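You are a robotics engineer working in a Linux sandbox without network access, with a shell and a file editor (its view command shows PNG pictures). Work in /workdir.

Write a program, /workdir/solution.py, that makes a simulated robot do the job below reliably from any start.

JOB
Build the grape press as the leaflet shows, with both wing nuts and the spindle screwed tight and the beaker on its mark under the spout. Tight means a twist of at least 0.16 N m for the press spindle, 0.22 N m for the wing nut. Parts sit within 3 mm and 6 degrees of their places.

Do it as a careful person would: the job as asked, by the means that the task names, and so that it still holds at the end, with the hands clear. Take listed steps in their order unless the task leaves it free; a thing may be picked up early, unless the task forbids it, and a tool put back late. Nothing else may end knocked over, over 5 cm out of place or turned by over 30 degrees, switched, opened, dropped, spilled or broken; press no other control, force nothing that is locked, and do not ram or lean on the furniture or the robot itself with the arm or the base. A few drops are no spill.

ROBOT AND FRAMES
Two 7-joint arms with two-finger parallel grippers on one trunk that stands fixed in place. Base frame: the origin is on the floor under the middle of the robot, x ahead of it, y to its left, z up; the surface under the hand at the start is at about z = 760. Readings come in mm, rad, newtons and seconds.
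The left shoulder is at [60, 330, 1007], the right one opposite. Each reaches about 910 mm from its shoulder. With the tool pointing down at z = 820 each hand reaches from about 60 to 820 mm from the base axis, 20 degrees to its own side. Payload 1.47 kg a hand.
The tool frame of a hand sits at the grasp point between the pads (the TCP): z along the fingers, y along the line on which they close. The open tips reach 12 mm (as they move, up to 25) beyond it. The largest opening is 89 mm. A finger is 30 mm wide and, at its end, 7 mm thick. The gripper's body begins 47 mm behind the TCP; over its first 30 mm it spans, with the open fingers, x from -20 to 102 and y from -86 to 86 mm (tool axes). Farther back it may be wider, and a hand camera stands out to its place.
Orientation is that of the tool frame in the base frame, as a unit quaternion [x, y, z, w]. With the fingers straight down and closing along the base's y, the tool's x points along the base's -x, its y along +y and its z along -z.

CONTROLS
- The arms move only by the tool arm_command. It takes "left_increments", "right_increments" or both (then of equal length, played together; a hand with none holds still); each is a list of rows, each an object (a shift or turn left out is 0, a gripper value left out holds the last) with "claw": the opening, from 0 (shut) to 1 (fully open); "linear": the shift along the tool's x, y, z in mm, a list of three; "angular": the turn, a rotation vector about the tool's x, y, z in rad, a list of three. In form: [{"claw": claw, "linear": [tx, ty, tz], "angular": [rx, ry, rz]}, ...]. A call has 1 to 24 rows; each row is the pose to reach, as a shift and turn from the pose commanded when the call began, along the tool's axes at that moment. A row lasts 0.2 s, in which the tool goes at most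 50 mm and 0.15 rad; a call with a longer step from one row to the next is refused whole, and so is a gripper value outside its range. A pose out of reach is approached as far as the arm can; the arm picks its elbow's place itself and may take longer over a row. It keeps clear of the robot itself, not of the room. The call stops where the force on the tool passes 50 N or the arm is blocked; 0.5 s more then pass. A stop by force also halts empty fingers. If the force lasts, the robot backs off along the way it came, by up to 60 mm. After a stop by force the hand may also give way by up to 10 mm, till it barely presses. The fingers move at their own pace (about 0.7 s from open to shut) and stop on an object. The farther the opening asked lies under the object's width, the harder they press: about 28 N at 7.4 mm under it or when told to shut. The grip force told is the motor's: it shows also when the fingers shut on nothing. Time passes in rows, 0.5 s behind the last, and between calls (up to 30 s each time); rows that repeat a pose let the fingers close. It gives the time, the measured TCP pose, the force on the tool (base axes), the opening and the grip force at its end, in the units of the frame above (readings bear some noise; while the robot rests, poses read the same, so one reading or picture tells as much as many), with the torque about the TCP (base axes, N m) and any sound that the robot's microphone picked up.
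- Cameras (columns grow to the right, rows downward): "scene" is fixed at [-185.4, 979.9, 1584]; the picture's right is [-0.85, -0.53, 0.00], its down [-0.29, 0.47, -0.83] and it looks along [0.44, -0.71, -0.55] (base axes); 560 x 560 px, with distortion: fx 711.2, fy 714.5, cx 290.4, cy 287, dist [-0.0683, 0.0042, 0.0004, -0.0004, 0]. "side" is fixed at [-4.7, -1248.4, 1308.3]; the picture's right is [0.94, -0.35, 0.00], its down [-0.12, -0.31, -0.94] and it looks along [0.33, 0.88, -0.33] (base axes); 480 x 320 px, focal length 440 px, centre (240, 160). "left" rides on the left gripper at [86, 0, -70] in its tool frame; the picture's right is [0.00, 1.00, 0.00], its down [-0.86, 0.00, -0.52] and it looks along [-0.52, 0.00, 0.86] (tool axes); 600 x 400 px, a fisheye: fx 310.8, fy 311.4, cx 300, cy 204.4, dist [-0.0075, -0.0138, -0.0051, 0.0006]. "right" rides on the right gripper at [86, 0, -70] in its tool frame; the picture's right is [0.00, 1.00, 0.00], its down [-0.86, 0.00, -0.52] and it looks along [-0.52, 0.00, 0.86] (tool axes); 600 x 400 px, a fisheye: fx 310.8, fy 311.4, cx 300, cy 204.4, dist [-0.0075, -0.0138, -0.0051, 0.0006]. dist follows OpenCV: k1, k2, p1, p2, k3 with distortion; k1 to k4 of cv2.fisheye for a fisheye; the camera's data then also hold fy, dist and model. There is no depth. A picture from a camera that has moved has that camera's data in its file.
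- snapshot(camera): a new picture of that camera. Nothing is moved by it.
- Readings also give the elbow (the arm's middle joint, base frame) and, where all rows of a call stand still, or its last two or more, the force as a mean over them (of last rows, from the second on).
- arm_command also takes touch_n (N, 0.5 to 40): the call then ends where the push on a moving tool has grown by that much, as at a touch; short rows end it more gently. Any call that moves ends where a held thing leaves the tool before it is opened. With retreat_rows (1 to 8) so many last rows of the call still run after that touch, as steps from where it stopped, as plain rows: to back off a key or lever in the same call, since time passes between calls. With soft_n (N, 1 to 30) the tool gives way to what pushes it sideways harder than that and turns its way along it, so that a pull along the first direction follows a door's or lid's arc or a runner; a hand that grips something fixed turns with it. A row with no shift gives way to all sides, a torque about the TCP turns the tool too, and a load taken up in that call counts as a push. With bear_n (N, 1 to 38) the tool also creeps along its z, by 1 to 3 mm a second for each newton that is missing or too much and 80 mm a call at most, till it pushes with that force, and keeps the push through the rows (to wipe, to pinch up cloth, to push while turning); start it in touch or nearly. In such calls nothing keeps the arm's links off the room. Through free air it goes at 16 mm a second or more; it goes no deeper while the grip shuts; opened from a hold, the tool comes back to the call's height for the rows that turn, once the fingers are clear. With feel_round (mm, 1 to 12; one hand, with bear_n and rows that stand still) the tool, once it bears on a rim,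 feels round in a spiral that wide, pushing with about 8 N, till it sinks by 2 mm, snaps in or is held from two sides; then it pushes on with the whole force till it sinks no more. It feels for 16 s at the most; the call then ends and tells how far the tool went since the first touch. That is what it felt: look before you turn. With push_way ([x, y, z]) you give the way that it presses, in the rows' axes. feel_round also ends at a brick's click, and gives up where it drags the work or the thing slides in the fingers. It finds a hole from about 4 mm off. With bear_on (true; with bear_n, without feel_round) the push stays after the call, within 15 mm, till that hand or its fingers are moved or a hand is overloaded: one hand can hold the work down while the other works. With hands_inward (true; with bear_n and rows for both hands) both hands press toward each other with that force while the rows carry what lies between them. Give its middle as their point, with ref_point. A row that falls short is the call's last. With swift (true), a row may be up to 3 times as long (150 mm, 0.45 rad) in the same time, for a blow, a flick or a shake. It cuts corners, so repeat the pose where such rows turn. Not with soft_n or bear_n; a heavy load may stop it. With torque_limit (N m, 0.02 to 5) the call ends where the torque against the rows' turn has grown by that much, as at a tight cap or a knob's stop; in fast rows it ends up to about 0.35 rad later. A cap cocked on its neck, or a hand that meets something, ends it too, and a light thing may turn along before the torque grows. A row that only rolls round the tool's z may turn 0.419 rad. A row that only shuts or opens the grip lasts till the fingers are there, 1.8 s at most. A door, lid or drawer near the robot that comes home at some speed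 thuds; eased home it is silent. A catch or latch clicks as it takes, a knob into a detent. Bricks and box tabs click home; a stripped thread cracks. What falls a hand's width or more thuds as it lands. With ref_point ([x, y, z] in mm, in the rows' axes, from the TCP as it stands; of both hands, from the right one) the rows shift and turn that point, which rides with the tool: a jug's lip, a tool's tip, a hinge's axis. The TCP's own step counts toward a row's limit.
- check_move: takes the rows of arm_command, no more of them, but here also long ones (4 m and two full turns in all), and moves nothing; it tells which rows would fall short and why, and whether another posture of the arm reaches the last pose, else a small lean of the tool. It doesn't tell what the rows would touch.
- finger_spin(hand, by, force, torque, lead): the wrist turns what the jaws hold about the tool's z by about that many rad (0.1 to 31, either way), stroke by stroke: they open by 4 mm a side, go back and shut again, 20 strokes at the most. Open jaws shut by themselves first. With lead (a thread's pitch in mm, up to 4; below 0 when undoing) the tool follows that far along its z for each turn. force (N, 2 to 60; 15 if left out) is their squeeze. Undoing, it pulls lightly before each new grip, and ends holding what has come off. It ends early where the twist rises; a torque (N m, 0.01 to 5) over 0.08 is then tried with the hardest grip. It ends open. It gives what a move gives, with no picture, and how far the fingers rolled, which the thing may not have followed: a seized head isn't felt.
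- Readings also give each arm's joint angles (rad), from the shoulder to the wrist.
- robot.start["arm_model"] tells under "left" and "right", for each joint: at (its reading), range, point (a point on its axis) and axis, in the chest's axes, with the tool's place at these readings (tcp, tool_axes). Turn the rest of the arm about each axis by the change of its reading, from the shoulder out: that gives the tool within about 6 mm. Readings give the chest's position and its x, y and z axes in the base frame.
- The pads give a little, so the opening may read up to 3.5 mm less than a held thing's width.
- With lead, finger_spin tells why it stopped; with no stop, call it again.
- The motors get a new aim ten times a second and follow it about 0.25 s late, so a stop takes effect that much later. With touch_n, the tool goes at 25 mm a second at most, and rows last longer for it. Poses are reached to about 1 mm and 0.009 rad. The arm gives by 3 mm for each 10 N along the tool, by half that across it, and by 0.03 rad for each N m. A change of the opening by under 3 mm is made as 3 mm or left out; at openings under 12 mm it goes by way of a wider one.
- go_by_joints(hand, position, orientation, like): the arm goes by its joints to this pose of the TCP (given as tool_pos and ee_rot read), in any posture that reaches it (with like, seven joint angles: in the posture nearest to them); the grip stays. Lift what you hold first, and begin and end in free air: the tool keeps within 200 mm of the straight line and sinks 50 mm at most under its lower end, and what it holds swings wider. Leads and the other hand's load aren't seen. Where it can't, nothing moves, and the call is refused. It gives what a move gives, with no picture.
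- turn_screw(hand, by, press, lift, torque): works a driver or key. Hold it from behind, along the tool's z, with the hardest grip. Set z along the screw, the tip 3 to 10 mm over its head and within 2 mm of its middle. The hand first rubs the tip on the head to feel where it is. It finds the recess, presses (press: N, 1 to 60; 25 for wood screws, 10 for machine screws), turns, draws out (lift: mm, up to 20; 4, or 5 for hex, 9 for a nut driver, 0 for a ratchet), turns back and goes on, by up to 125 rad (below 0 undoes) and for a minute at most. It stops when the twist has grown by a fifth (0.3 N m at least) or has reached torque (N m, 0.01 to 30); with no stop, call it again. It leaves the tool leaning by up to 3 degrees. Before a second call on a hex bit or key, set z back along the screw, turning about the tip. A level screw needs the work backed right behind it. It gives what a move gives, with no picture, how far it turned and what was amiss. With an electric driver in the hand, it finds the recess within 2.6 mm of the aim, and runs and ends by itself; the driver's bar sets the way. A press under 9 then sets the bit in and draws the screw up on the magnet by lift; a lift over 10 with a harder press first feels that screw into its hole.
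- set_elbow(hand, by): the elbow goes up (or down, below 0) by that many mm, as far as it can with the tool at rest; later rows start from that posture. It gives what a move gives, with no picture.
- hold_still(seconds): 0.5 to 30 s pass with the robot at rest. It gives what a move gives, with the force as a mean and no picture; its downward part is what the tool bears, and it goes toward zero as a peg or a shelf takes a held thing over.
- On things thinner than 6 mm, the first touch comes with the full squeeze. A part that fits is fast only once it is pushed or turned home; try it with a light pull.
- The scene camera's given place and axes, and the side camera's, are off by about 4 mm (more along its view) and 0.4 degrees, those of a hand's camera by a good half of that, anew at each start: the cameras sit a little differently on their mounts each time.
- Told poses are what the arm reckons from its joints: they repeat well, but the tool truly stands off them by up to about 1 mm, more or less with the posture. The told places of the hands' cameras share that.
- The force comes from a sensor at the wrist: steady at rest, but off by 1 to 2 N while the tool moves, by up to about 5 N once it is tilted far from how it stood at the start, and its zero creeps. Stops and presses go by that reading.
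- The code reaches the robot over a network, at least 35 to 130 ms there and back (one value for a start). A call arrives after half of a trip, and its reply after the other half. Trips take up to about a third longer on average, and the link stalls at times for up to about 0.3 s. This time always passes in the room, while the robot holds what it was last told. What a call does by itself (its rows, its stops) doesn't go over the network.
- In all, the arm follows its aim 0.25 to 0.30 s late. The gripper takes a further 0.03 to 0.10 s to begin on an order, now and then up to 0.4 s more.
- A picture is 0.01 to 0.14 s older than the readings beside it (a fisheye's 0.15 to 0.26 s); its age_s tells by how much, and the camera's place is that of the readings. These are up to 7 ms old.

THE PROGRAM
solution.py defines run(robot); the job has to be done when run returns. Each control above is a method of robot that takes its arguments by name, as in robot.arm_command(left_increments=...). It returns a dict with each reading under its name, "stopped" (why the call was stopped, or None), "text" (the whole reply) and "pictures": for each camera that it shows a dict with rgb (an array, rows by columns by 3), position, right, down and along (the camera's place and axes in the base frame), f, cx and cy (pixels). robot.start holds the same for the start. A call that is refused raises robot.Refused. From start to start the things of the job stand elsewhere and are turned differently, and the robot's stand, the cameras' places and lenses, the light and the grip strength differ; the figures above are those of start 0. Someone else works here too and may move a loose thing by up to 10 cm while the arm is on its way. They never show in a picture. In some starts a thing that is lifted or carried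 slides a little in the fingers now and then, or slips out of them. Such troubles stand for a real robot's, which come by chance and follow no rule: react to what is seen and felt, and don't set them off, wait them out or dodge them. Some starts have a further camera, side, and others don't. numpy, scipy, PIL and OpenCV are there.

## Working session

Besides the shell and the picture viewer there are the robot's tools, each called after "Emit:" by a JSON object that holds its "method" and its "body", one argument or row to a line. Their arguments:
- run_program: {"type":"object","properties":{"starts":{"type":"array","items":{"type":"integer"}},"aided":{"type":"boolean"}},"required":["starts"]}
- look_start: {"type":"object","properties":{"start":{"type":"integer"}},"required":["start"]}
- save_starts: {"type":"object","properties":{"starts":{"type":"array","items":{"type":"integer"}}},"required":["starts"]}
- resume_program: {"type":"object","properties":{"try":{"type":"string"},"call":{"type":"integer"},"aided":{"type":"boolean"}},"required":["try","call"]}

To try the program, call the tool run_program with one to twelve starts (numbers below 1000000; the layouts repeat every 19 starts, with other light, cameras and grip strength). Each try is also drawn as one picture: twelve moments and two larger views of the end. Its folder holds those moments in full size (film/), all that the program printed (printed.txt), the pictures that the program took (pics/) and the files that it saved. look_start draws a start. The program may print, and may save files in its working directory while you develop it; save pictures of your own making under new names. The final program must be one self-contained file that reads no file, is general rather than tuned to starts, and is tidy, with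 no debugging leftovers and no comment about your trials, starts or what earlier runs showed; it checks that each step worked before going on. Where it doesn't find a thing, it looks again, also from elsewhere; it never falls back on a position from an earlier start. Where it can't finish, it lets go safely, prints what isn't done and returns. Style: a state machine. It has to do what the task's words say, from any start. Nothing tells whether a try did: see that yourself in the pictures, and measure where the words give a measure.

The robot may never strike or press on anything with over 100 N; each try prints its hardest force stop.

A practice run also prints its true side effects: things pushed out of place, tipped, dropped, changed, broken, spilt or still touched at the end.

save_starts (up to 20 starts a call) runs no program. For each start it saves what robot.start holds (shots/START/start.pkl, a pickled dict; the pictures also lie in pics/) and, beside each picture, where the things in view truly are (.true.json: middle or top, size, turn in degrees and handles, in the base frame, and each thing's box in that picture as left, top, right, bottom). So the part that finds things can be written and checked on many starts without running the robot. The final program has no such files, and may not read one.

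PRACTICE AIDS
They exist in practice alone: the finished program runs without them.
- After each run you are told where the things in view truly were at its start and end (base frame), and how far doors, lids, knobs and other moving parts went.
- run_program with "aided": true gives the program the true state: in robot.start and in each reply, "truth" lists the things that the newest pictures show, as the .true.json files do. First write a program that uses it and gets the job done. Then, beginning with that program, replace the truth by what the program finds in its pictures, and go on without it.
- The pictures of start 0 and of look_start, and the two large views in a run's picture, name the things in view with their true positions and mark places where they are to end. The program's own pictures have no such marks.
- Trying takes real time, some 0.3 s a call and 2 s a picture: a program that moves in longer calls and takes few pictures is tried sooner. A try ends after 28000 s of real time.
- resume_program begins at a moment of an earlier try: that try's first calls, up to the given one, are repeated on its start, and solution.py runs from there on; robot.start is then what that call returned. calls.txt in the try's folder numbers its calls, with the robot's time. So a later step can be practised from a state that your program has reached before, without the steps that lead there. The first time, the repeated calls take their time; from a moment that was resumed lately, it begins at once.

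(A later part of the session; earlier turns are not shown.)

View /workdir/pics/a.png

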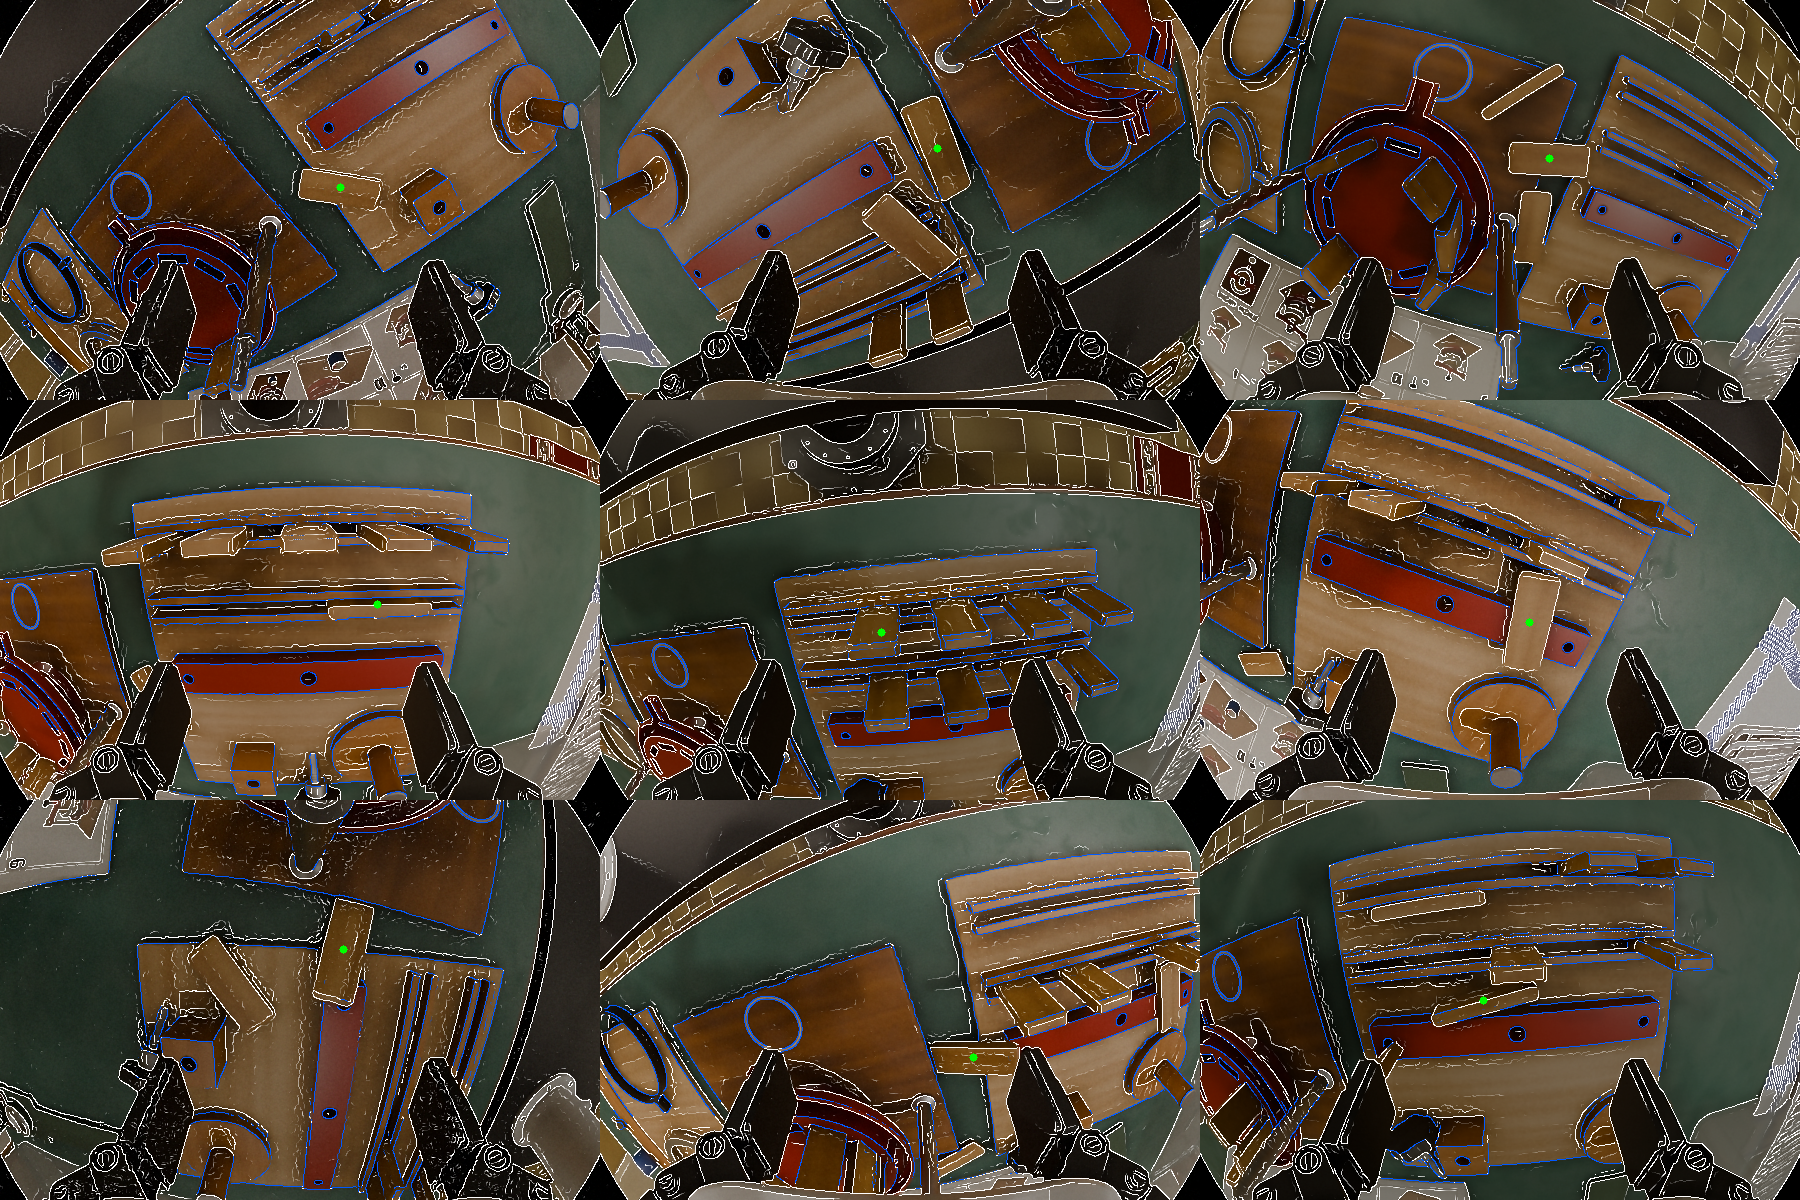

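```bash
cd /workdir; ls; wc -l src/*; cat mk.sh; ls runs | tail -30
```

```text
dev
mk.sh
pics
runs
shots
solution.py
src
start0
tool_list.py
   280 src/a_geom.py
   258 src/b_see.py
   200 src/c_kit.py
    65 src/c_spot.py
   167 src/d_reach.py
   110 src/e_arm.py
   143 src/f_scene.py
   328 src/g_plan.py
    61 src/h_steps.py
   120 src/i_pilot.py
   459 src/j_job.py
  2191 total
#!/bin/bash
# ./mk.sh            -> final program;  ./mk.sh d ["extra python"] -> with debug layer
cd /workdir
if [ -n "$1" ]; then cat src/*.py dev/dbg.py > solution.py; echo "$2" >> solution.py; else cat src/*.py > solution.py; fi
python3 -c "import ast;ast.parse(open('solution.py').read())"; python3 -m pyflakes solution.py 2>/dev/null | head; wc -l solution.py
023_start33
023_start34
023_start35
023_start36
023_start37
023_start43
023_start45
023_start46
023_start48
023_start58
024_start59
024_start60
024_start61
024_start62
024_start63
024_start64
024_start65
024_start66
024_start67
024_start68
025_start70
025_start71
025_start72
025_start73
025_start74
025_start75
025_start76
025_start77
025_start78
025_start79
```

```bash
cd /workdir; cat src/a_geom.py src/b_see.py
```

```text
"""Builds the grape press: staves, hoop, ring, plunger, yoke, wing nuts, spindle, beaker.

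Lengths are in mm, angles in rad, poses are 4 x 4 matrices in the robot's base frame.
"""
import contextlib
import copy
import functools
import itertools
import math

import cv2
import numpy as np
from scipy import sparse
from scipy.spatial import ConvexHull
from scipy.spatial.transform import Rotation

EX, EY, EZ = np.eye(3)
TABLE = 760.0
BOARD = 770.0


# ---------------------------------------------------------------- poses

def unit(v):
    v = np.asarray(v, float)
    return v / (np.linalg.norm(v, axis=-1, keepdims=True) + 1e-12)


def cross(a, b):
    return a[..., [1, 2, 0]] * b[..., [2, 0, 1]] - a[..., [2, 0, 1]] * b[..., [1, 2, 0]]


def rot(vector):
    return cv2.Rodrigues(np.asarray(vector, float))[0]


def rotvec(matrix):
    m = matrix
    axis = np.array([m[2, 1] - m[1, 2], m[0, 2] - m[2, 0], m[1, 0] - m[0, 1]]) / 2
    sine, cosine = math.sqrt(axis @ axis), (m[0, 0] + m[1, 1] + m[2, 2] - 1) / 2
    if cosine < -0.99:
        return Rotation.from_matrix(m[:3, :3]).as_rotvec()
    return axis * math.atan2(sine, cosine) / (sine + 1e-15)


def pose(position=(0, 0, 0), matrix=None):
    out = np.eye(4)
    out[:3, 3] = position
    if matrix is not None:
        out[:3, :3] = matrix
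    return out


def flat(x, y, z, yaw=0.0):
    return pose((x, y, z), rot(EZ * yaw))


def turn(vector):
    return pose(matrix=rot(vector))


def inv(T):
    return pose(-T[:3, :3].T @ T[:3, 3], T[:3, :3].T)


def apply(T, points):
    return np.asarray(points, float) @ T[:3, :3].T + T[:3, 3]


def shifted(T, by):
    return pose(T[:3, 3] + by, T[:3, :3])


def nudged(T, twist, about):
    """T, shifted by twist[:3] and turned by twist[3:] about a point."""
    return pose(about + twist[:3]) @ turn(twist[3:]) @ pose(-about) @ T


def yaw_of(T):
    return math.atan2(T[1, 0], T[0, 0])


def tilt_of(T):
    return math.acos(np.clip(T[2, 2], -1, 1))


def wrap(angle, period=2 * math.pi):
    return (angle + period / 2) % period - period / 2


def apart(A, B):
    """Distance and angle between two poses."""
    return np.linalg.norm(A[:3, 3] - B[:3, 3]), np.linalg.norm(rotvec(inv(A) @ B))


def frame(position, z, x):
    """The pose with this z axis whose x axis is nearest to x."""
    z = unit(z)
    y = unit(np.cross(z, x))
    return pose(position, np.column_stack([np.cross(y, z), y, z]))


def between(A, B, share):
    return pose(A[:3, 3] + share * (B[:3, 3] - A[:3, 3]), A[:3, :3] @ rot(share * rotvec(inv(A) @ B)))


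def grid(*axes):
    return np.stack(np.meshgrid(*axes, indexing='ij'), -1).reshape(-1, len(axes)).astype(float)


def span(half, step):
    return np.arange(-int(half / step), int(half / step) + 1) * step


def circle(radius, z=0.0, n=24, phase=0.0):
    a = phase + np.arange(n) * 2 * math.pi / n
    return np.column_stack([radius * np.cos(a), radius * np.sin(a), np.full(n, float(z))])


# ---------------------------------------------------------------- shapes

class Solid:
    """A convex body: its corners and its faces as half spaces."""

    def __init__(self, corners, planes=None):
        self.corners = np.asarray(corners, float)
        if planes is None:
            planes = ConvexHull(self.corners).equations
            planes = planes[np.unique(planes.round(4), axis=0, return_index=True)[1]]
        self.planes = planes
        self.centre = (self.corners.min(0) + self.corners.max(0)) / 2
        self.radius = np.linalg.norm(self.corners - self.centre, axis=1).max()

    def at(self, T):
        normals = self.planes[:, :3] @ T[:3, :3].T
        return Solid(apply(T, self.corners), np.column_stack([normals, self.planes[:, 3] - normals @ T[:3, 3]]))

    def distance(self, points):
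        return (points @ self.planes[:, :3].T + self.planes[:, 3]).max(-1)

    def hides(self, points, eye, grow=-0.4):
        """Which points lie behind this body as seen from the eye."""
        way = points - eye
        t = np.clip(way @ (self.centre - eye) / (way * way).sum(1), 0, 1)
        near = np.linalg.norm(eye + way * t[:, None] - self.centre, axis=1) < self.radius + max(grow, 0)
        if near.any():
            start = self.planes[:, :3] @ eye + self.planes[:, 3] - grow
            slope = way[near] @ self.planes[:, :3].T
            t = -start / np.where(np.abs(slope) < 1e-9, 1e-9, slope)
            enter = np.where(slope < -1e-9, t, 0).max(1)
            leave = np.where(slope > -1e-9, t, 1).min(1)
            near[near] = np.maximum(enter, 0) < np.minimum(leave, 1)
        return near


def block(x0, x1, y0, y1, z0, z1):
    return Solid(list(itertools.product((x0, x1), (y0, y1), (z0, z1))))


def drum(radius, z0, z1, top=None, n=16):
    return Solid(np.vstack([circle(radius, z0, n), circle(top or radius, z1, n)]))


def skin(solid, step, radius=0.0):
    """Balls spread over the surface of a convex solid."""
    points = []
    for corners in solid.corners[ConvexHull(solid.corners).simplices]:
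        n = math.ceil(2 * np.linalg.norm(corners - np.roll(corners, 1, 0), axis=1).max() / step)
        shares = grid(range(n + 1), range(n + 1))
        shares = shares[shares.sum(1) <= n] / n
        points.append(corners[0] + shares @ (corners[1:] - corners[0]))
    points = np.vstack([solid.corners, *points])
    points = points[np.unique(np.floor(points / step), axis=0, return_index=True)[1]]
    return np.column_stack([points, np.full(len(points), radius)])


class Shape:
    """What a thing looks like (points on its edges) and the room it takes (convex solids).

    An edge row holds: point, direction, the normals of the two faces that meet there, and
    whether the faces blend, so that the edge shows only as an outline.
    """

    def __init__(self, step=3.0):
        self.step = step
        self.edges = np.zeros((0, 13))
        self.solids = []

    def add(self, points, ways, n1, n2, smooth=False):
        points = np.atleast_2d(points)
        columns = [np.broadcast_to(unit(v), points.shape) for v in (ways, n1, n2)]
        rows = np.hstack([points, *columns, np.full((len(points), 1), float(smooth))])
        self.edges = np.vstack([self.edges, rows])
        return self

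    def line(self, a, b, n1=EZ, n2=EZ, smooth=False):
        a, b = np.array(a, float), np.array(b, float)
        n = max(2, round(np.linalg.norm(b - a) / self.step))
        return self.add(a + np.outer((np.arange(n) + 0.5) / n, b - a), b - a, n1, n2, smooth)

    def outline(self, corners):
        for a, b in zip(corners, np.roll(corners, -1, 0)):
            self.line(a, b)
        return self

    def rim(self, radius, z, up=1, out=1, at=(0, 0, 0)):
        """A circular edge between a level face (up: 1 or -1) and a wall (out: 1, -1, or 0 for none)."""
        radial = circle(1, 0, max(16, 4 * round(1.6 * radius / self.step)))
        wall = radial * out if out else EZ * up
        return self.add(radial * radius + EZ * z + at, np.cross(EZ, radial), EZ * up, wall)

    def wall(self, radius, z0, z1, top=None, at=(0, 0, 0), n=48):
        top = top or radius
        lean = EZ * (radius - top) / (z1 - z0)
        sides = [circle(1, 0, n, s * math.pi / n) + lean for s in (-1, 1)]
        low, high = circle(radius, z0, n) + at, circle(top, z1, n) + at
        count = max(2, round((z1 - z0) / self.step))
        for share in (np.arange(count) + 0.5) / count:
            self.add(low + share * (high - low), high - low, *sides, smooth=True)
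        return self

    def cylinder(self, radius, z0, z1, at=(0, 0, 0), ends=(True, True)):
        self.wall(radius, z0, z1, at=at)
        for z, up, wanted in zip((z0, z1), (-1, 1), ends):
            if wanted:
                self.rim(radius, z, up, at=at)
        return self.fill(drum(radius, z0, z1).at(pose(at)))

    def prism(self, corners, z0, z1, T=np.eye(4), foot=True):
        """A convex polygon (anticlockwise), drawn out along z and placed at T."""
        low, high = [np.column_stack([corners, np.full(len(corners), z)]) for z in (z0, z1)]
        normals = unit(np.cross(np.roll(low, -1, 0) - low, EZ))
        part = Shape(self.step)
        for i, normal in enumerate(normals):
            j = (i + 1) % len(low)
            part.line(high[i], high[j], EZ, normal).line(low[j], high[j], normal, normals[j])
            if foot:
                part.line(low[i], low[j], -EZ, normal)
        return self.join(part.fill(Solid(np.vstack([low, high]))), T)

    def box(self, x0, x1, y0, y1, z0, z1, foot=True):
        return self.prism([(x0, y0), (x1, y0), (x1, y1), (x0, y1)], z0, z1, foot=foot)

    def stack(self, *levels):
        """A convex body through rectangles, each given as half length, half width and height."""
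        rings = [np.array([(-x, -y, z), (x, -y, z), (x, y, z), (-x, y, z)]) for x, y, z in levels]
        sides = [unit(np.cross(np.roll(a, -1, 0) - a, b - a)) for a, b in zip(rings, rings[1:])]
        faces = [[-EZ] * 4, *sides, [EZ] * 4]
        for i in range(4):
            for k in range(len(rings)):
                self.line(rings[k][i], rings[k][(i + 1) % 4], faces[k][i], faces[k + 1][i])
            for k, side in enumerate(sides):
                self.line(rings[k][i], rings[k + 1][i], side[i], side[i - 1])
        return self.fill(Solid(np.vstack(rings)))

    def fill(self, *solids):
        self.solids += solids
        return self

    def join(self, other, T=np.eye(4)):
        rows = other.edges.copy()
        rows[:, :3] = apply(T, rows[:, :3])
        for i in (3, 6, 9):
            rows[:, i:i + 3] = rows[:, i:i + 3] @ T[:3, :3].T
        self.edges = np.vstack([self.edges, rows])
        return self.fill(*self.bodies(T, other))

    def bodies(self, T, other=None):
        return [s.at(T) for s in (other or self).solids]

    def facing(self, eyes):
        """For each eye (in the shape's own frame), which edge rows are turned towards it."""
        a, b = [eyes @ n.T - (n * self.edges[:, :3]).sum(1) for n in (self.edges[:, 6:9], self.edges[:, 9:12])]
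        return np.where(self.edges[:, 12] > 0, a * b < 0, np.maximum(a, b) > 4)

    def seen_from(self, eye):
        rows = self.edges[self.facing(eye)]
        for solid in self.solids:
            rows = rows[~solid.hides(rows[:, :3], eye)]
        return rows


# ---------------------------------------------------------------- seeing

MOUNT = frame((86, 0, -70), (-0.517, 0, 0.856), EY)
UNTRIED = (3, 3, 3, 0.01, 0.01, 0.01)
STEADY = (0.3, 0.3, 0.3, 1e-3, 1e-3, 1e-3)
LOOSE = (10, 10, 10, 0.4, 0.4, 0.4)
LEVEL = (10, 10, 0.1, 1e-4, 1e-4, 0.2)


def finger_tip(gap):
    """How far the fingers reach beyond the TCP at an opening."""
    return math.sqrt(60 ** 2 - (gap / 2 - 8.5) ** 2) - 35.7


def finger_bodies(gap):
    """The fingers and the palm, as far as they block the hand camera's view."""
    tip, bodies = finger_tip(gap), [block(-30, 30, -55, 55, -150, -47)]
    for s in (-1, 1):
        side = [(0, 1), (7.5, 1), (14, -28), (14, -46), (0, -46)]
        bodies.append(Solid([(x, s * (gap / 2 + y), tip + z) for x in (-16, 16) for y, z in side]))
        bodies.append(block(-30, 19, s * (gap / 2 - 2), s * 90, -80, tip - 42))
    return bodies


class Camera:
    """A hand's camera. Its mount is put right by looking at the press from several sides.

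    give: how far (mm, rad) a picture may have been taken off the pose that is reckoned for it.
    """

    def __init__(self, give=UNTRIED):
        self.mount, self.give = MOUNT.copy(), give


class View:
    """One fisheye picture, with the pose of the tool that carried the camera."""

    def __init__(self, picture, camera, tool, gap):
        self.camera, self.tool = camera, tool
        self.rgb = np.asarray(picture['rgb'])
        self.size = np.array(self.rgb.shape[1::-1])
        self.focal = np.array([picture['f'], picture.get('fy', picture['f'])])
        self.centre = np.array([picture['cx'], picture['cy']])
        self.dist = np.asarray(picture['dist'], float)
        gain = 150 / np.percentile(self.rgb[60:-100, 100:-100].max(2), 80)
        self.tone = cv2.GaussianBlur(np.sqrt(self.rgb.astype(np.float32) * np.float32(gain) + 8), (0, 0), 0.6)
        self.fingers = [s.at(tool) for s in finger_bodies(gap)]
        self.maps = {}

    @property
    def pose(self):
        return self.tool @ self.camera.mount

    def project(self, points, at=None):
        at = self.pose if at is None else at
        c = (points - at[:3, 3]) @ at[:3, :3]
        r = np.hypot(c[..., 0], c[..., 1]) + 1e-9
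        t = np.arctan2(r, c[..., 2])
        scale = t * np.polyval([*self.dist[3::-1], 1], np.minimum(t * t, 2)) / r
        return c[..., :2] * scale[..., None] * self.focal + self.centre

    def rays(self, uv, at=None):
        at = self.pose if at is None else at
        xy = (uv - self.centre) / self.focal
        t = bent = np.linalg.norm(xy, axis=-1, keepdims=True) + 1e-9
        for _ in range(6):
            t = bent / np.polyval([*self.dist[3::-1], 1], t * t)
        return np.concatenate([xy * np.sin(t) / bent, np.cos(t)], -1) @ at[:3, :3].T

    def within(self, uv):
        return ((uv > 4) & (uv < self.size - 5)).all(-1) & (np.linalg.norm(uv - self.centre, axis=-1) < 305)

    def shows(self, points, blockers=()):
        """Which points (n x 3) are in the picture and hidden neither by the fingers nor by the blockers."""
        eye, clear = self.pose[:3, 3], self.within(self.project(points))
        for solid in (*self.fingers, *blockers):
            if clear.any():
                clear[clear] = ~solid.hides(points[clear], eye)
        return clear

    def read(self, image, uv):
        index = np.clip(np.rint(uv).astype(int), 0, self.size - 1)
        return image[index[..., 1], index[..., 0]]

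    def cached(self, key, make):
        if key not in self.maps:
            self.maps[key] = make()
        return self.maps[key]

    def thin_edges(self):
        """The picture's edges, one pixel wide, as complex numbers: twice the angle of their normal."""
        gx, gy = [cv2.Sobel(self.tone, cv2.CV_32F, *d, scale=1 / 8) for d in ((1, 0), (0, 1))]
        twice = cv2.GaussianBlur(np.dstack([(gx * gx - gy * gy).sum(2), 2 * (gx * gy).sum(2)]), (0, 0), 0.7)
        twice = twice[..., 0] + 1j * twice[..., 1]
        strength, angle = np.sqrt(np.abs(twice)).astype(np.float32), np.angle(twice) / 2
        v, u = np.indices(strength.shape, np.float32)
        ridge = np.ones(strength.shape, bool)
        for s in (-1, 1):
            ridge &= strength >= cv2.remap(strength, (u + s * np.cos(angle)).astype(np.float32),
                                           (v + s * np.sin(angle)).astype(np.float32), cv2.INTER_LINEAR)
        floor = 0.04 + 1.2 * np.median(strength)
        return np.clip((strength - floor) / 0.3, 0, 1) * ridge * np.exp(2j * angle)

    def field(self, blur):
        """The edges, spread out so that a shape still scores when it is a few pixels off."""
        def make():
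            edges = self.cached('edges', self.thin_edges)
            spread = cv2.GaussianBlur(np.dstack([edges.real, edges.imag]).astype(np.float32), (0, 0), blur)
            spread *= 2.5 * blur
            return (spread / np.maximum(1, np.linalg.norm(spread, axis=2, keepdims=True))).reshape(-1, 2).T.copy()
        return self.cached(('field', blur), make)

    def corners(self):
        """How much edges of differing directions crowd round each pixel, from 0 to 1."""
        def make():
            edges = self.cached('edges', self.thin_edges)
            parts = cv2.GaussianBlur(np.dstack([edges.real, edges.imag, np.abs(edges)]).astype(np.float32), (0, 0), 6)
            return np.clip((parts[..., 2] - np.hypot(parts[..., 0], parts[..., 1])) / 0.12, 0, 1)
        return self.cached('corners', make)

    def tint(self, name):
        """Where the picture has a colour, from 0 to 1."""
        def make():
            hue, pure, light = cv2.split(cv2.cvtColor((self.tone ** 2 - 8) / 150, cv2.COLOR_RGB2HSV))
            green = (hue > 75) & (hue < 185) & (pure > 0.14)
            mask = {'red': ((hue < 19) | (hue > 335)) & (pure > 0.35),
                    'warm': (hue > 19) & (hue < 58) & (pure > 0.2),
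                    'black': (light < 0.52) & (pure < 0.62) & ~green,
                    'grey': (light > 0.35) & (pure < 0.42) & ~green,
                    'white': (light > 0.8) & (pure < 0.3) & ~green,
                    'enamel': ((hue > 185) & (hue < 320)) | ((light > 0.3) & (pure < 0.36) & ~green)}[name]
            return cv2.GaussianBlur(mask.astype(np.float32), (0, 0), 1.0)
        return self.cached(name, make)

    def nearest_edges(self, uv, along, reach):
        """Looks across each expected edge; gives the offset of the edge found and how clear it is."""
        across = along[:, ::-1] * (-1, 1)
        steps = np.arange(-reach - 1.5, reach + 1.6, 0.5)
        lines = uv[:, None] + across[:, None] * steps[:, None]
        strips = [cv2.remap(self.tone, (lines + k * along[:, None]).astype(np.float32), None, cv2.INTER_LINEAR)
                  for k in (-1, 0, 1)]
        profile = sum(strips) / 3
        slope = np.linalg.norm(profile[:, 3:] - profile[:, :-3], axis=2)
        lengthwise = np.linalg.norm(strips[2] - strips[0], axis=2) * 0.75
        steps = (steps[3:] + steps[:-3]) / 2
        peak = (slope[:, 1:-1] >= slope[:, 2:]) & (slope[:, 1:-1] > slope[:, :-2])
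        peak &= lengthwise[:, 2:-3] + lengthwise[:, 3:-2] < 1.4 * slope[:, 1:-1]
        merit = peak * np.minimum(slope[:, 1:-1], 2.5) * np.exp(-(steps[1:-1] / reach) ** 2)
        i, row = merit.argmax(1) + 1, np.arange(len(uv))
        before, top, after = slope[row, i - 1], slope[row, i], slope[row, i + 1]
        offset = steps[i] + np.clip(0.25 * (before - after) / np.minimum(before - 2 * top + after, -1e-6), -0.25, 0.25)
        return offset, np.clip((top - 0.2) / 0.7, 0, 1) * (merit.max(1) > 0)


class Fit:
    """Draws a shape onto its edges in some pictures.

    give: how far (mm, rad) the pose is expected to be off, along and about the given axes,
    which pass through the shape's middle or through a pivot.
    """

    def __init__(self, shape, T, views, give=LOOSE, axes=np.eye(3), blockers=(), camera=None, pivot=None):
        self.shape, self.T, self.views, self.blockers, self.camera = shape, T, views, blockers, camera
        self.axes = np.kron(np.eye(2), axes)
        self.stiffness = 1 / np.concatenate([give, UNTRIED, *(view.camera.give for view in views)])
        self.moved = np.zeros(len(self.stiffness))
        self.middle = shape.edges[:, :3].mean(0) if pivot is None else pivot
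        self.match = self.evidence = 0.0
        self.seen = [None] * len(views)

    def eye(self, k):
        view = self.views[k]
        return nudged(view.pose, self.moved[12 + 6 * k:18 + 6 * k], view.pose[:3, 3])

    def measure(self, k, reach, anew):
        """The visible edge points of one view: place, plane normal per pixel, offset, clearness, length."""
        view, eye = self.views[k], self.eye(k)
        if anew:
            rows = self.shape.seen_from(apply(inv(self.T), eye[:3, 3]))
            self.seen[k] = rows[view.shows(apply(self.T, rows[:, :3]), self.blockers)]
        points, ways = apply(self.T, self.seen[k][:, :3]), self.seen[k][:, 3:6] @ self.T[:3, :3].T
        if not len(points):
            return points, points, *np.zeros((3, 0))
        uv = view.project(points, eye)
        along = view.project(points + ways, eye) - uv
        offset, clear = view.nearest_edges(uv, unit(along), reach)
        normal = np.cross(unit(points - eye[:3, 3]), ways)
        length = np.linalg.norm(normal, axis=1)
        normal = unit(normal)
        gain = ((view.project(points + normal, eye) - uv) * unit(along)[:, ::-1] * (-1, 1)).sum(1)
        return points, normal * gain[:, None], offset, clear, length

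    def step(self, reach, anew):
        middle, blocks, offsets, weights = apply(self.T, self.middle), [], [], []
        for k, view in enumerate(self.views):
            points, normal, offset, clear, length = self.measure(k, reach, anew)
            rows = np.zeros((len(points), len(self.moved)))
            rows[:, :6] = np.hstack([normal, np.cross(points - middle, normal)]) @ self.axes
            own = -np.hstack([normal, np.cross(points - view.pose[:3, 3], normal)])
            rows[:, 12 + 6 * k:18 + 6 * k] = own
            if view.camera is self.camera:
                rows[:, 6:12] = own @ np.kron(np.eye(2), view.tool[:3, :3])
            blocks.append(rows), offsets.append(offset), weights.append(clear * length)
        rows, offset, weight = np.vstack(blocks), np.concatenate(offsets), np.concatenate(weights)
        change, scale = np.zeros(len(self.moved)), 0.15 + reach / 5
        for widen in (2, 1, 1):
            trust = weight / (1 + ((rows @ change - offset) / (scale * widen)) ** 2) / (0.6 + reach / 4) ** 2
            change = np.linalg.solve(rows.T @ (rows * trust[:, None]) + np.diag(self.stiffness ** 2),
                                     rows.T @ (offset * trust) - self.stiffness ** 2 * self.moved)
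        self.moved += change
        self.T = nudged(self.T, self.axes @ change[:6], middle)
        if self.camera:
            self.camera.mount = nudged(self.camera.mount, change[6:12], self.camera.mount[:3, 3])

    def run(self, *reaches):
        """Gives itself, with match (the share of the edges that were found) and evidence (their length)."""
        for i, reach in enumerate(reaches if self.views else ()):
            self.step(reach, i % 2 == 0)
        found = total = 0.0
        for k in range(len(self.views)):
            _, _, offset, clear, length = self.measure(k, 1.5, True)
            found += (length * np.minimum(1, 2 * clear) * np.exp(-(offset / 1.1) ** 4)).sum()
            total += length.sum()
        self.match = found / (total + 4)
        self.evidence = (found - 0.4 * total) * self.shape.step
        return self


def sweep(shape, middle, views, centre, rotations, shifts, blur):
    """Scores a shape, its middle near a centre, for every rotation (rows) and shift (columns)."""
    if (batches := len(rotations) * len(shape.edges) // 150_000) > 1:
        return np.vstack([sweep(shape, middle, views, centre, some, shifts, blur)
                          for some in np.array_split(rotations, batches)])
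    scores = np.zeros((len(rotations), len(shifts)), np.float32)
    for view in views:
        which, row = np.nonzero(shape.facing((view.pose[:3, 3] - centre) @ rotations + middle))
        points = centre + np.einsum('nij,nj->ni', rotations[which], shape.edges[row, :3] - middle)
        uv = view.project(points)
        keep = view.within(uv)
        if not keep.any():
            continue
        which, row, points, uv = which[keep], row[keep], points[keep], uv[keep]
        _, first, column = np.unique(np.rint(uv) @ (1, view.size[0]), return_index=True, return_inverse=True)
        slope = view.project(points[first, None] + np.eye(3)) - uv[first, None]
        ways = np.einsum('nij,nj->ni', rotations[which], shape.edges[row, 3:6])
        along = np.einsum('ni,ni->n', ways, (slope @ (1, 1j) / np.linalg.norm(slope, axis=(1, 2))[:, None])[column])
        twice = -along ** 2 / (np.abs(along) + 1e-9)
        weights = [sparse.csr_matrix((values.astype(np.float32), (which, column)), (len(rotations), len(first)))
                   for values in (twice.real, twice.imag)]
        for some in np.array_split(np.arange(len(shifts)), 1 + len(first) * len(shifts) // 1_000_000):
            u, v = [np.clip(np.rint(uv[first, i, None] + slope[..., i] @ shifts[some].T), 0, view.size[i] - 1)
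                    for i in (0, 1)]
            index = (u + v * view.size[0]).astype(np.int32)
            scores[:, some] += sum(weight @ field[index] for weight, field in zip(weights, view.field(blur)))
        scores -= 0.2 * np.bincount(which, np.abs(along), len(rotations))[:, None]
    return scores
```

```bash
cd /workdir; cat src/c_kit.py src/c_spot.py
```

```text
# ---------------------------------------------------------------- the kit

PLATE = 834.0
SHOULDER = 932.0
ROD_TOP = 964.0
SLOT_RADIUS = 56.1
RAILS = (-125.4, -70.4)
BLOCK = np.array([100.0, -55.0, 810.0])
MARK = np.array([-118.1, 0.0, 771.9])


def slot_frame(k):
    return turn(EZ * k * math.pi / 5) @ pose((SLOT_RADIUS, 0, 0))


def press_shape(step, whole=True):
    """The press base, about the middle of its pan, with x pointing away from the spout."""
    s = Shape(step)
    for k in range(10):
        s.join(Shape(step).outline(np.array([(-4.7, -14.4, PLATE), (4.7, -14.4, PLATE),
                                             (4.7, 14.4, PLATE), (-4.7, 14.4, PLATE)])), slot_frame(k))
    s.rim(70, PLATE).rim(86, 828.5).fill(drum(70, 815, PLATE, n=24), drum(86, 810, 828, n=32), drum(55, BOARD, 810))
    s.box(-150, 90, -118, 118, TABLE, BOARD, foot=False)
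    s.fill(block(-148, 88, -116, 116, TABLE, MARK[2]), block(-107, -80, -10, 10, 814, 823))
    for y in (-1, 1):
        s.line((-107, 10 * y, 823), (-88, 10 * y, 823))
        if whole:
            s.cylinder(7, BOARD, SHOULDER, (0, 100 * y, 0), (False, True))
            s.cylinder(4, SHOULDER, ROD_TOP, (0, 100 * y, 0), (False, True))
    if whole:
        s.rim(24.1, 0, 1, 0, MARK).rim(27.3, 0, 1, 0, MARK)
    return s


def stave_shape(step):
    return Shape(step).stack((2.7, 12.2, 0), (4.5, 14, 3), (4.5, 14, 73), (2.7, 12.2, 76))


def band(shape, inner, outer, z0, z1):
    """Fills a ring's wall with short straight pieces."""
    for k in range(16):
        ends = [(r * math.cos(a), r * math.sin(a), z) for r in (inner / math.cos(0.2), outer)
                for a in (-math.pi / 16, math.pi / 16) for z in (z0, z1)]
        shape.fill(Solid(ends).at(turn(EZ * k * math.pi / 8)))
    return shape


def lugs_shape(step, height):
    return Shape(step).box(66, 87.5, -3.5, 3.5, 0, height).box(-87.5, -66, -3.5, 3.5, 0, height)


def hoop_shape(step):
    s = lugs_shape(step, 16).rim(67, 16).rim(63.5, 16, 1, -1).rim(67, 0, -1).rim(63.5, 0, -1, -1)
    return band(s, 63, 67, 0, 16)


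def ring_shape(step):
    s = lugs_shape(step, 14).rim(67, 19).rim(53.5, 19, 1, -1).rim(67, 0, -1).rim(63.5, 0, -1, -1)
    return band(band(s, 63, 67, 0, 16), 53.5, 67, 16, 19)


def plunger_shape(step):
    return Shape(step).cylinder(48.5, 0, 13).cylinder(12, 13, 75.5, ends=(False, True))


def yoke_shape(step):
    s = Shape(step).box(-15, 15, -114, 114, 0, 18)
    for y, radius in ((-100, 4.5), (0, 6.4), (100, 4.5)):
        s.rim(radius, 18, 1, 0, (0, y, 0)).rim(radius, 0, -1, 0, (0, y, 0))
    return s


def nut_shape(step):
    s = Shape(step).wall(8.8, 0, 13.2, 8, n=24).rim(8.8, 0, -1).rim(8, 13.2).rim(3.8, 13.2, 1, 0).rim(5.5, 0, -1, 0)
    for side in (0, math.pi):
        s.prism([(7.6, 2.1), (18, 8.1), (20, 20.1), (11.9, 22.2), (6.2, 10.9)], -2, 2,
                turn(EZ * side) @ turn(EX * math.pi / 2))
    return s.fill(drum(8.8, 0, 13.2, 8))


def spindle_shape(step):
    """The spindle, about the underside of its six-lobed knob."""
    s = Shape(step).wall(2, -56, -52, 4.4).cylinder(4.4, -52, -31, ends=(False, False))
    s.cylinder(5.2, -31, -18, ends=(False, False)).cylinder(10.7, -18, 0, ends=(True, False))
    n = 6 * round(26 / step)
    edge = circle(1, 0, n) * (23.8 + 1.7 * np.cos(12 * math.pi * np.arange(n) / n))[:, None]
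    way = np.roll(edge, -1, 0) - np.roll(edge, 1, 0)
    normal = unit(np.cross(way, EZ))
    s.add(edge, way, -EZ, normal).add(edge + 12 * EZ, way, EZ, normal)
    lobes = np.linalg.norm(edge, axis=1) > 24
    for z in np.arange(step / 2, 12, step):
        s.add((edge + z * EZ)[lobes], EZ, *[(normal + np.roll(normal, k, 0))[lobes] for k in (1, -1)], smooth=True)
    return s.fill(drum(25.8, -3.8, 12))


def tray_shape(step):
    return Shape(step).box(-155, 155, -135, 135, TABLE, BOARD, foot=False)


def rack_shape(step):
    """The tray with the rails for the staves and the block for the spindle."""
    s = tray_shape(step).box(80, 120, -75, -35, BOARD, BLOCK[2], foot=False).rim(6.4, 0, 1, 0, BLOCK)
    for x in RAILS:
        s.box(x - 11, x - 5, -125, 125, BOARD, 785, foot=False).box(x + 5, x + 11, -125, 125, BOARD, 785, foot=False)
    return s


def mat_shape(step):
    """The tray with the mat for the small parts."""
    return tray_shape(step).box(-140, 140, -126, -76, BOARD, 772, foot=False)


def leaflet_shape(step):
    face = np.array([(0, -210, TABLE), (0, 210, TABLE), (151, 210, 1022), (151, -210, 1022)])
    return Shape(step).outline(face).fill(Solid([*face, (280, -210, TABLE), (280, 210, TABLE)]))


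def beaker_shape(step):
    s = Shape(step).wall(24, 4, 36).rim(23.7, 3.4, -1).rim(24.1, 36).rim(22, 36, 1, -1).rim(21.8, 4.5, 1, 0)
    return band(s.fill(drum(21, 0, 4)), 22, 24, 3, 36)


def lying(axes, spins, period):
    """Rotations that point a part's z along each axis, spun about it in so many steps of a period."""
    out = []
    for axis in axes:
        base = frame((0, 0, 0), axis, np.cross(EZ, axis) if abs(axis[2]) < 0.999 else EX)[:3, :3]
        out += [base @ rot(EZ * period * k / spins) for k in range(spins)]
    return np.array(out)


def directions(step, low=-90, high=90):
    """Directions about step degrees apart, between two elevations."""
    out = []
    for up in np.radians(np.arange(high, low - 1, -step)):
        out += list(circle(math.cos(up), math.sin(up), max(1, round(360 * math.cos(up) / step))))
    return out


def rotations_about_z(half, step):
    return np.array([rot(EZ * a) for a in span(half, step)])


def streaks(length, z):
    """Level rows of probes in many directions."""
    return np.array([np.outer(span(length, length / 4), way) + EZ * z for way in circle(1, 0, 36)[:18]])


class Kind:
    """A sort of thing: its shape, how to spot it and the ways it may lie.

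    Where its middle lies at height over the ground, one set of probes round that middle shows
    its tint and the halo doesn't.
    """

    def __init__(self, name, build, step, middle, height, tint, probes, halo, usual, unusual=None,
                 busy=False, sure=0.55, level=False, weight=0.3, lugs=None):
        self.name, self.shape, self.rough = name, build(step), build(2 * step)
        self.middle, self.height = np.array(middle, float), height
        self.tint, self.probes, self.halo = tint, probes.reshape(-1, *probes.shape[-2:]), halo
        self.usual, self.unusual = usual, usual if unusual is None else unusual
        self.busy, self.sure, self.level, self.weight, self.lugs = busy, sure, level, weight, lugs
        self.corners = np.vstack([s.corners for s in self.shape.solids])
        self.radius = np.linalg.norm(self.corners - self.middle, axis=1).max()

    def balls(self):
        return np.vstack([skin(solid, 4 * self.shape.step) for solid in self.shape.solids])


UPRIGHT = [EZ]
TRAY_AREA, TRAY_HALO = grid(span(140, 35), span(120, 30), [0]), circle(1, 0, 4) * (175, 150, 0)
PRESS = Kind('press base', press_shape, 4, (0, 0, PLATE), PLATE - TABLE, 'red', circle(35, 0, 8), circle(110, 0, 8),
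             rotations_about_z(0.5, 0.06), lying(UPRIGHT, 90, 2 * math.pi), level=True)
RACK = Kind('rack tray', rack_shape, 5, (0, 0, BOARD), 10, 'warm', TRAY_AREA, TRAY_HALO,
            rotations_about_z(0.2, 0.04), level=True)
MAT = Kind('mat tray', mat_shape, 5, (0, 0, BOARD), 10, 'warm', TRAY_AREA, TRAY_HALO,
           rotations_about_z(0.2, 0.04), level=True)
LEAFLET = Kind('leaflet', leaflet_shape, 5, (75.5, 0, 891), 131, 'white',
               np.array([(75 * u, y, 131 * u) for u in span(0.9, 0.3) for y in span(200, 40)]),
               np.array([(-85, -100, -131), (-85, 100, -131), (-40, -230, -70), (-40, 230, -70)]),
               rotations_about_z(0.3, 0.03), level=True)
STAVE = Kind('stave', stave_shape, 2, (0, 0, 38), 6, 'warm', streaks(30, 3), circle(50, 0, 8),
             lying(directions(9, 0, 0)[:20], 2, math.pi), lying(directions(11, 0), 8, math.pi), busy=True)
HOOP = Kind('lower hoop', hoop_shape, 3, (0, 0, 8), 8, 'black', circle(65.5, 6, 20), circle(40, 0, 8),
            lying(UPRIGHT, 30, math.pi), lying(directions(9, 45), 20, math.pi), weight=2, lugs=lugs_shape(2, 16))
RING = Kind('top ring', ring_shape, 3, (0, 0, 10), 10, 'grey', circle(60, 8, 20), circle(35, 0, 8),
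            lying(UPRIGHT, 30, math.pi), lying(directions(9, 45), 20, math.pi), weight=2, lugs=lugs_shape(2, 14))
PLUNGER = Kind('plunger', plunger_shape, 3, (0, 0, 45), 45, 'grey', circle(6, 29, 4), circle(26, 29, 8),
               lying(UPRIGHT, 1, math.pi), lying(directions(9, 0), 1, math.pi), weight=3)
YOKE = Kind('yoke', yoke_shape, 3, (0, 0, 9), 9, 'red', streaks(112, 8), circle(135, 0, 8),
            lying(UPRIGHT, 60, math.pi), lying(directions(15, 0), 36, math.pi), sure=0.68, weight=4)
NUT = Kind('wing nut', nut_shape, 1.5, (0, 0, 9), 9, 'warm', circle(5, 0, 4), circle(32, 0, 8),
           lying(directions(15), 12, math.pi), busy=True, sure=0.5)
SPINDLE = Kind('spindle', spindle_shape, 1.5, (0, 0, 4), 23, 'black', circle(9, 4, 8), circle(45, 0, 8),
               lying(directions(9, 0, 54), 2, math.pi / 3), lying(directions(10), 2, math.pi / 3), sure=0.5, weight=1.6)
BEAKER = Kind('beaker', beaker_shape, 2, (0, 0, 18), 20, 'enamel', circle(15, 12, 12), circle(42, 8, 8),
              lying(directions(9, 45), 1, math.pi), lying(directions(10), 1, math.pi), sure=0.52)


# ---------------------------------------------------------------- spotting

def hints(kind, views, places, count, blockers=()):
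    """The places whose colour and clutter speak most for a thing of this kind."""
    total, seen = np.zeros((len(places), len(kind.probes))), np.zeros(len(places))
    for view in views:
        image = view.tint(kind.tint) * view.corners() if kind.busy else view.tint(kind.tint)
        shown = view.shows(places, blockers)
        inside = view.read(image, view.project(places[shown, None, None] + kind.probes)).mean(2)
        outside = view.read(image, view.project(places[shown, None] + kind.halo)).mean(1, keepdims=True)
        total[shown] += np.sqrt(inside) * (1 - 0.7 * outside)
        seen += shown
    merit, chosen = total.max(1) / (seen + 0.5), []
    while len(chosen) < count and merit.max() > 0.1:
        chosen.append(places[merit.argmax()])
        merit[np.linalg.norm(places - chosen[-1], axis=1) < max(20, 0.25 * kind.radius)] = 0
    return chosen


def spot(kind, views, centre, rotations, blockers=(), half=15, rise=9, tries=3):
    """Fits of a thing whose middle is near a place, the best first."""
    views = [v for v in views if v.within(v.project(centre))]
    if not views:
        return []
    pixel = min(np.linalg.norm(v.pose[:3, 3] - centre) / v.focal[0] for v in views)
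    shifts = grid(span(half, 3), span(half, 3), span(0 if kind.level else rise, 4.5))
    blur = float(np.clip(round(1.8 / pixel), 2, 3))
    scores = sweep(kind.rough, kind.middle, views, centre, rotations, shifts, blur)
    give = LEVEL if kind.level else LOOSE
    fits, least = [], 0.6 * scores.max()
    while len(fits) < tries and scores.max() > least:
        k, i = np.unravel_index(scores.argmax(), scores.shape)
        T = pose(centre + shifts[i] - rotations[k] @ kind.middle, rotations[k])
        fits.append(Fit(kind.shape, T, views, give, blockers=blockers).run(5, 4, 3, 2))
        alike = np.einsum('nij,ij->n', rotations, rotations[k]) > 1 + 2 * math.cos(0.45)
        scores[np.ix_(alike, (np.abs(shifts - shifts[i]) < (10, 10, 5)).all(1))] = -np.inf
    return sorted(fits, key=lambda fit: -fit.evidence)


def by_lugs(kind, fit):
    """A round part's fit, turned about its axis to where its lugs show best."""
    turns, origin = fit.T[:3, :3] @ rotations_about_z(math.pi / 2, 0.03), fit.T[:3, 3]
    scores = sweep(kind.lugs, np.zeros(3), fit.views, origin, turns, np.zeros((1, 3)), 2)
    return Fit(kind.shape, pose(origin, turns[scores.argmax()]), fit.views, blockers=fit.blockers).run(3, 2)


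def best(fits):
    return max(fits, key=lambda fit: fit.match)


def fit_in_hand(kind, hold, view):
    """The fit of a held part: where it was gripped or slid straight down, unless it has clearly swung."""
    _, closing, along = view.tool[:3, :3].T
    down = unit(closing * closing[2] - EZ + 0.01 * along)
    axes, pivot = np.column_stack([np.cross(closing, down), closing, down]), apply(view.tool, 12 * EZ)

    def fit(aside, slide, swing, give, *reaches):
        T = nudged(view.tool @ hold, np.concatenate([axes @ (aside, 0, slide), closing * swing]), pivot)
        return Fit(kind.shape, T, [view], give, axes, pivot=apply(inv(T), pivot)).run(*reaches)
    firm, *slid = [fit(0, slide, 0, (0.6, 0.4, 1, 0.012, 0.02, 0.012), 4, 3, 2, 2) for slide in (0, 2.5, 5, 7.5, 10)]
    swung = [fit(*moved, (4, 0.5, 4, 0.03, 0.15, 0.03), 6, 4, 3, 2) for moved in grid((-4, 0, 4), (0, 5), span(0.3, 0.15))]
    return max((firm.match, firm), (best(slid).match - 0.025, best(slid)), (best(swung).match - 0.12, best(swung)),
               key=lambda pair: pair[0])[1]
```

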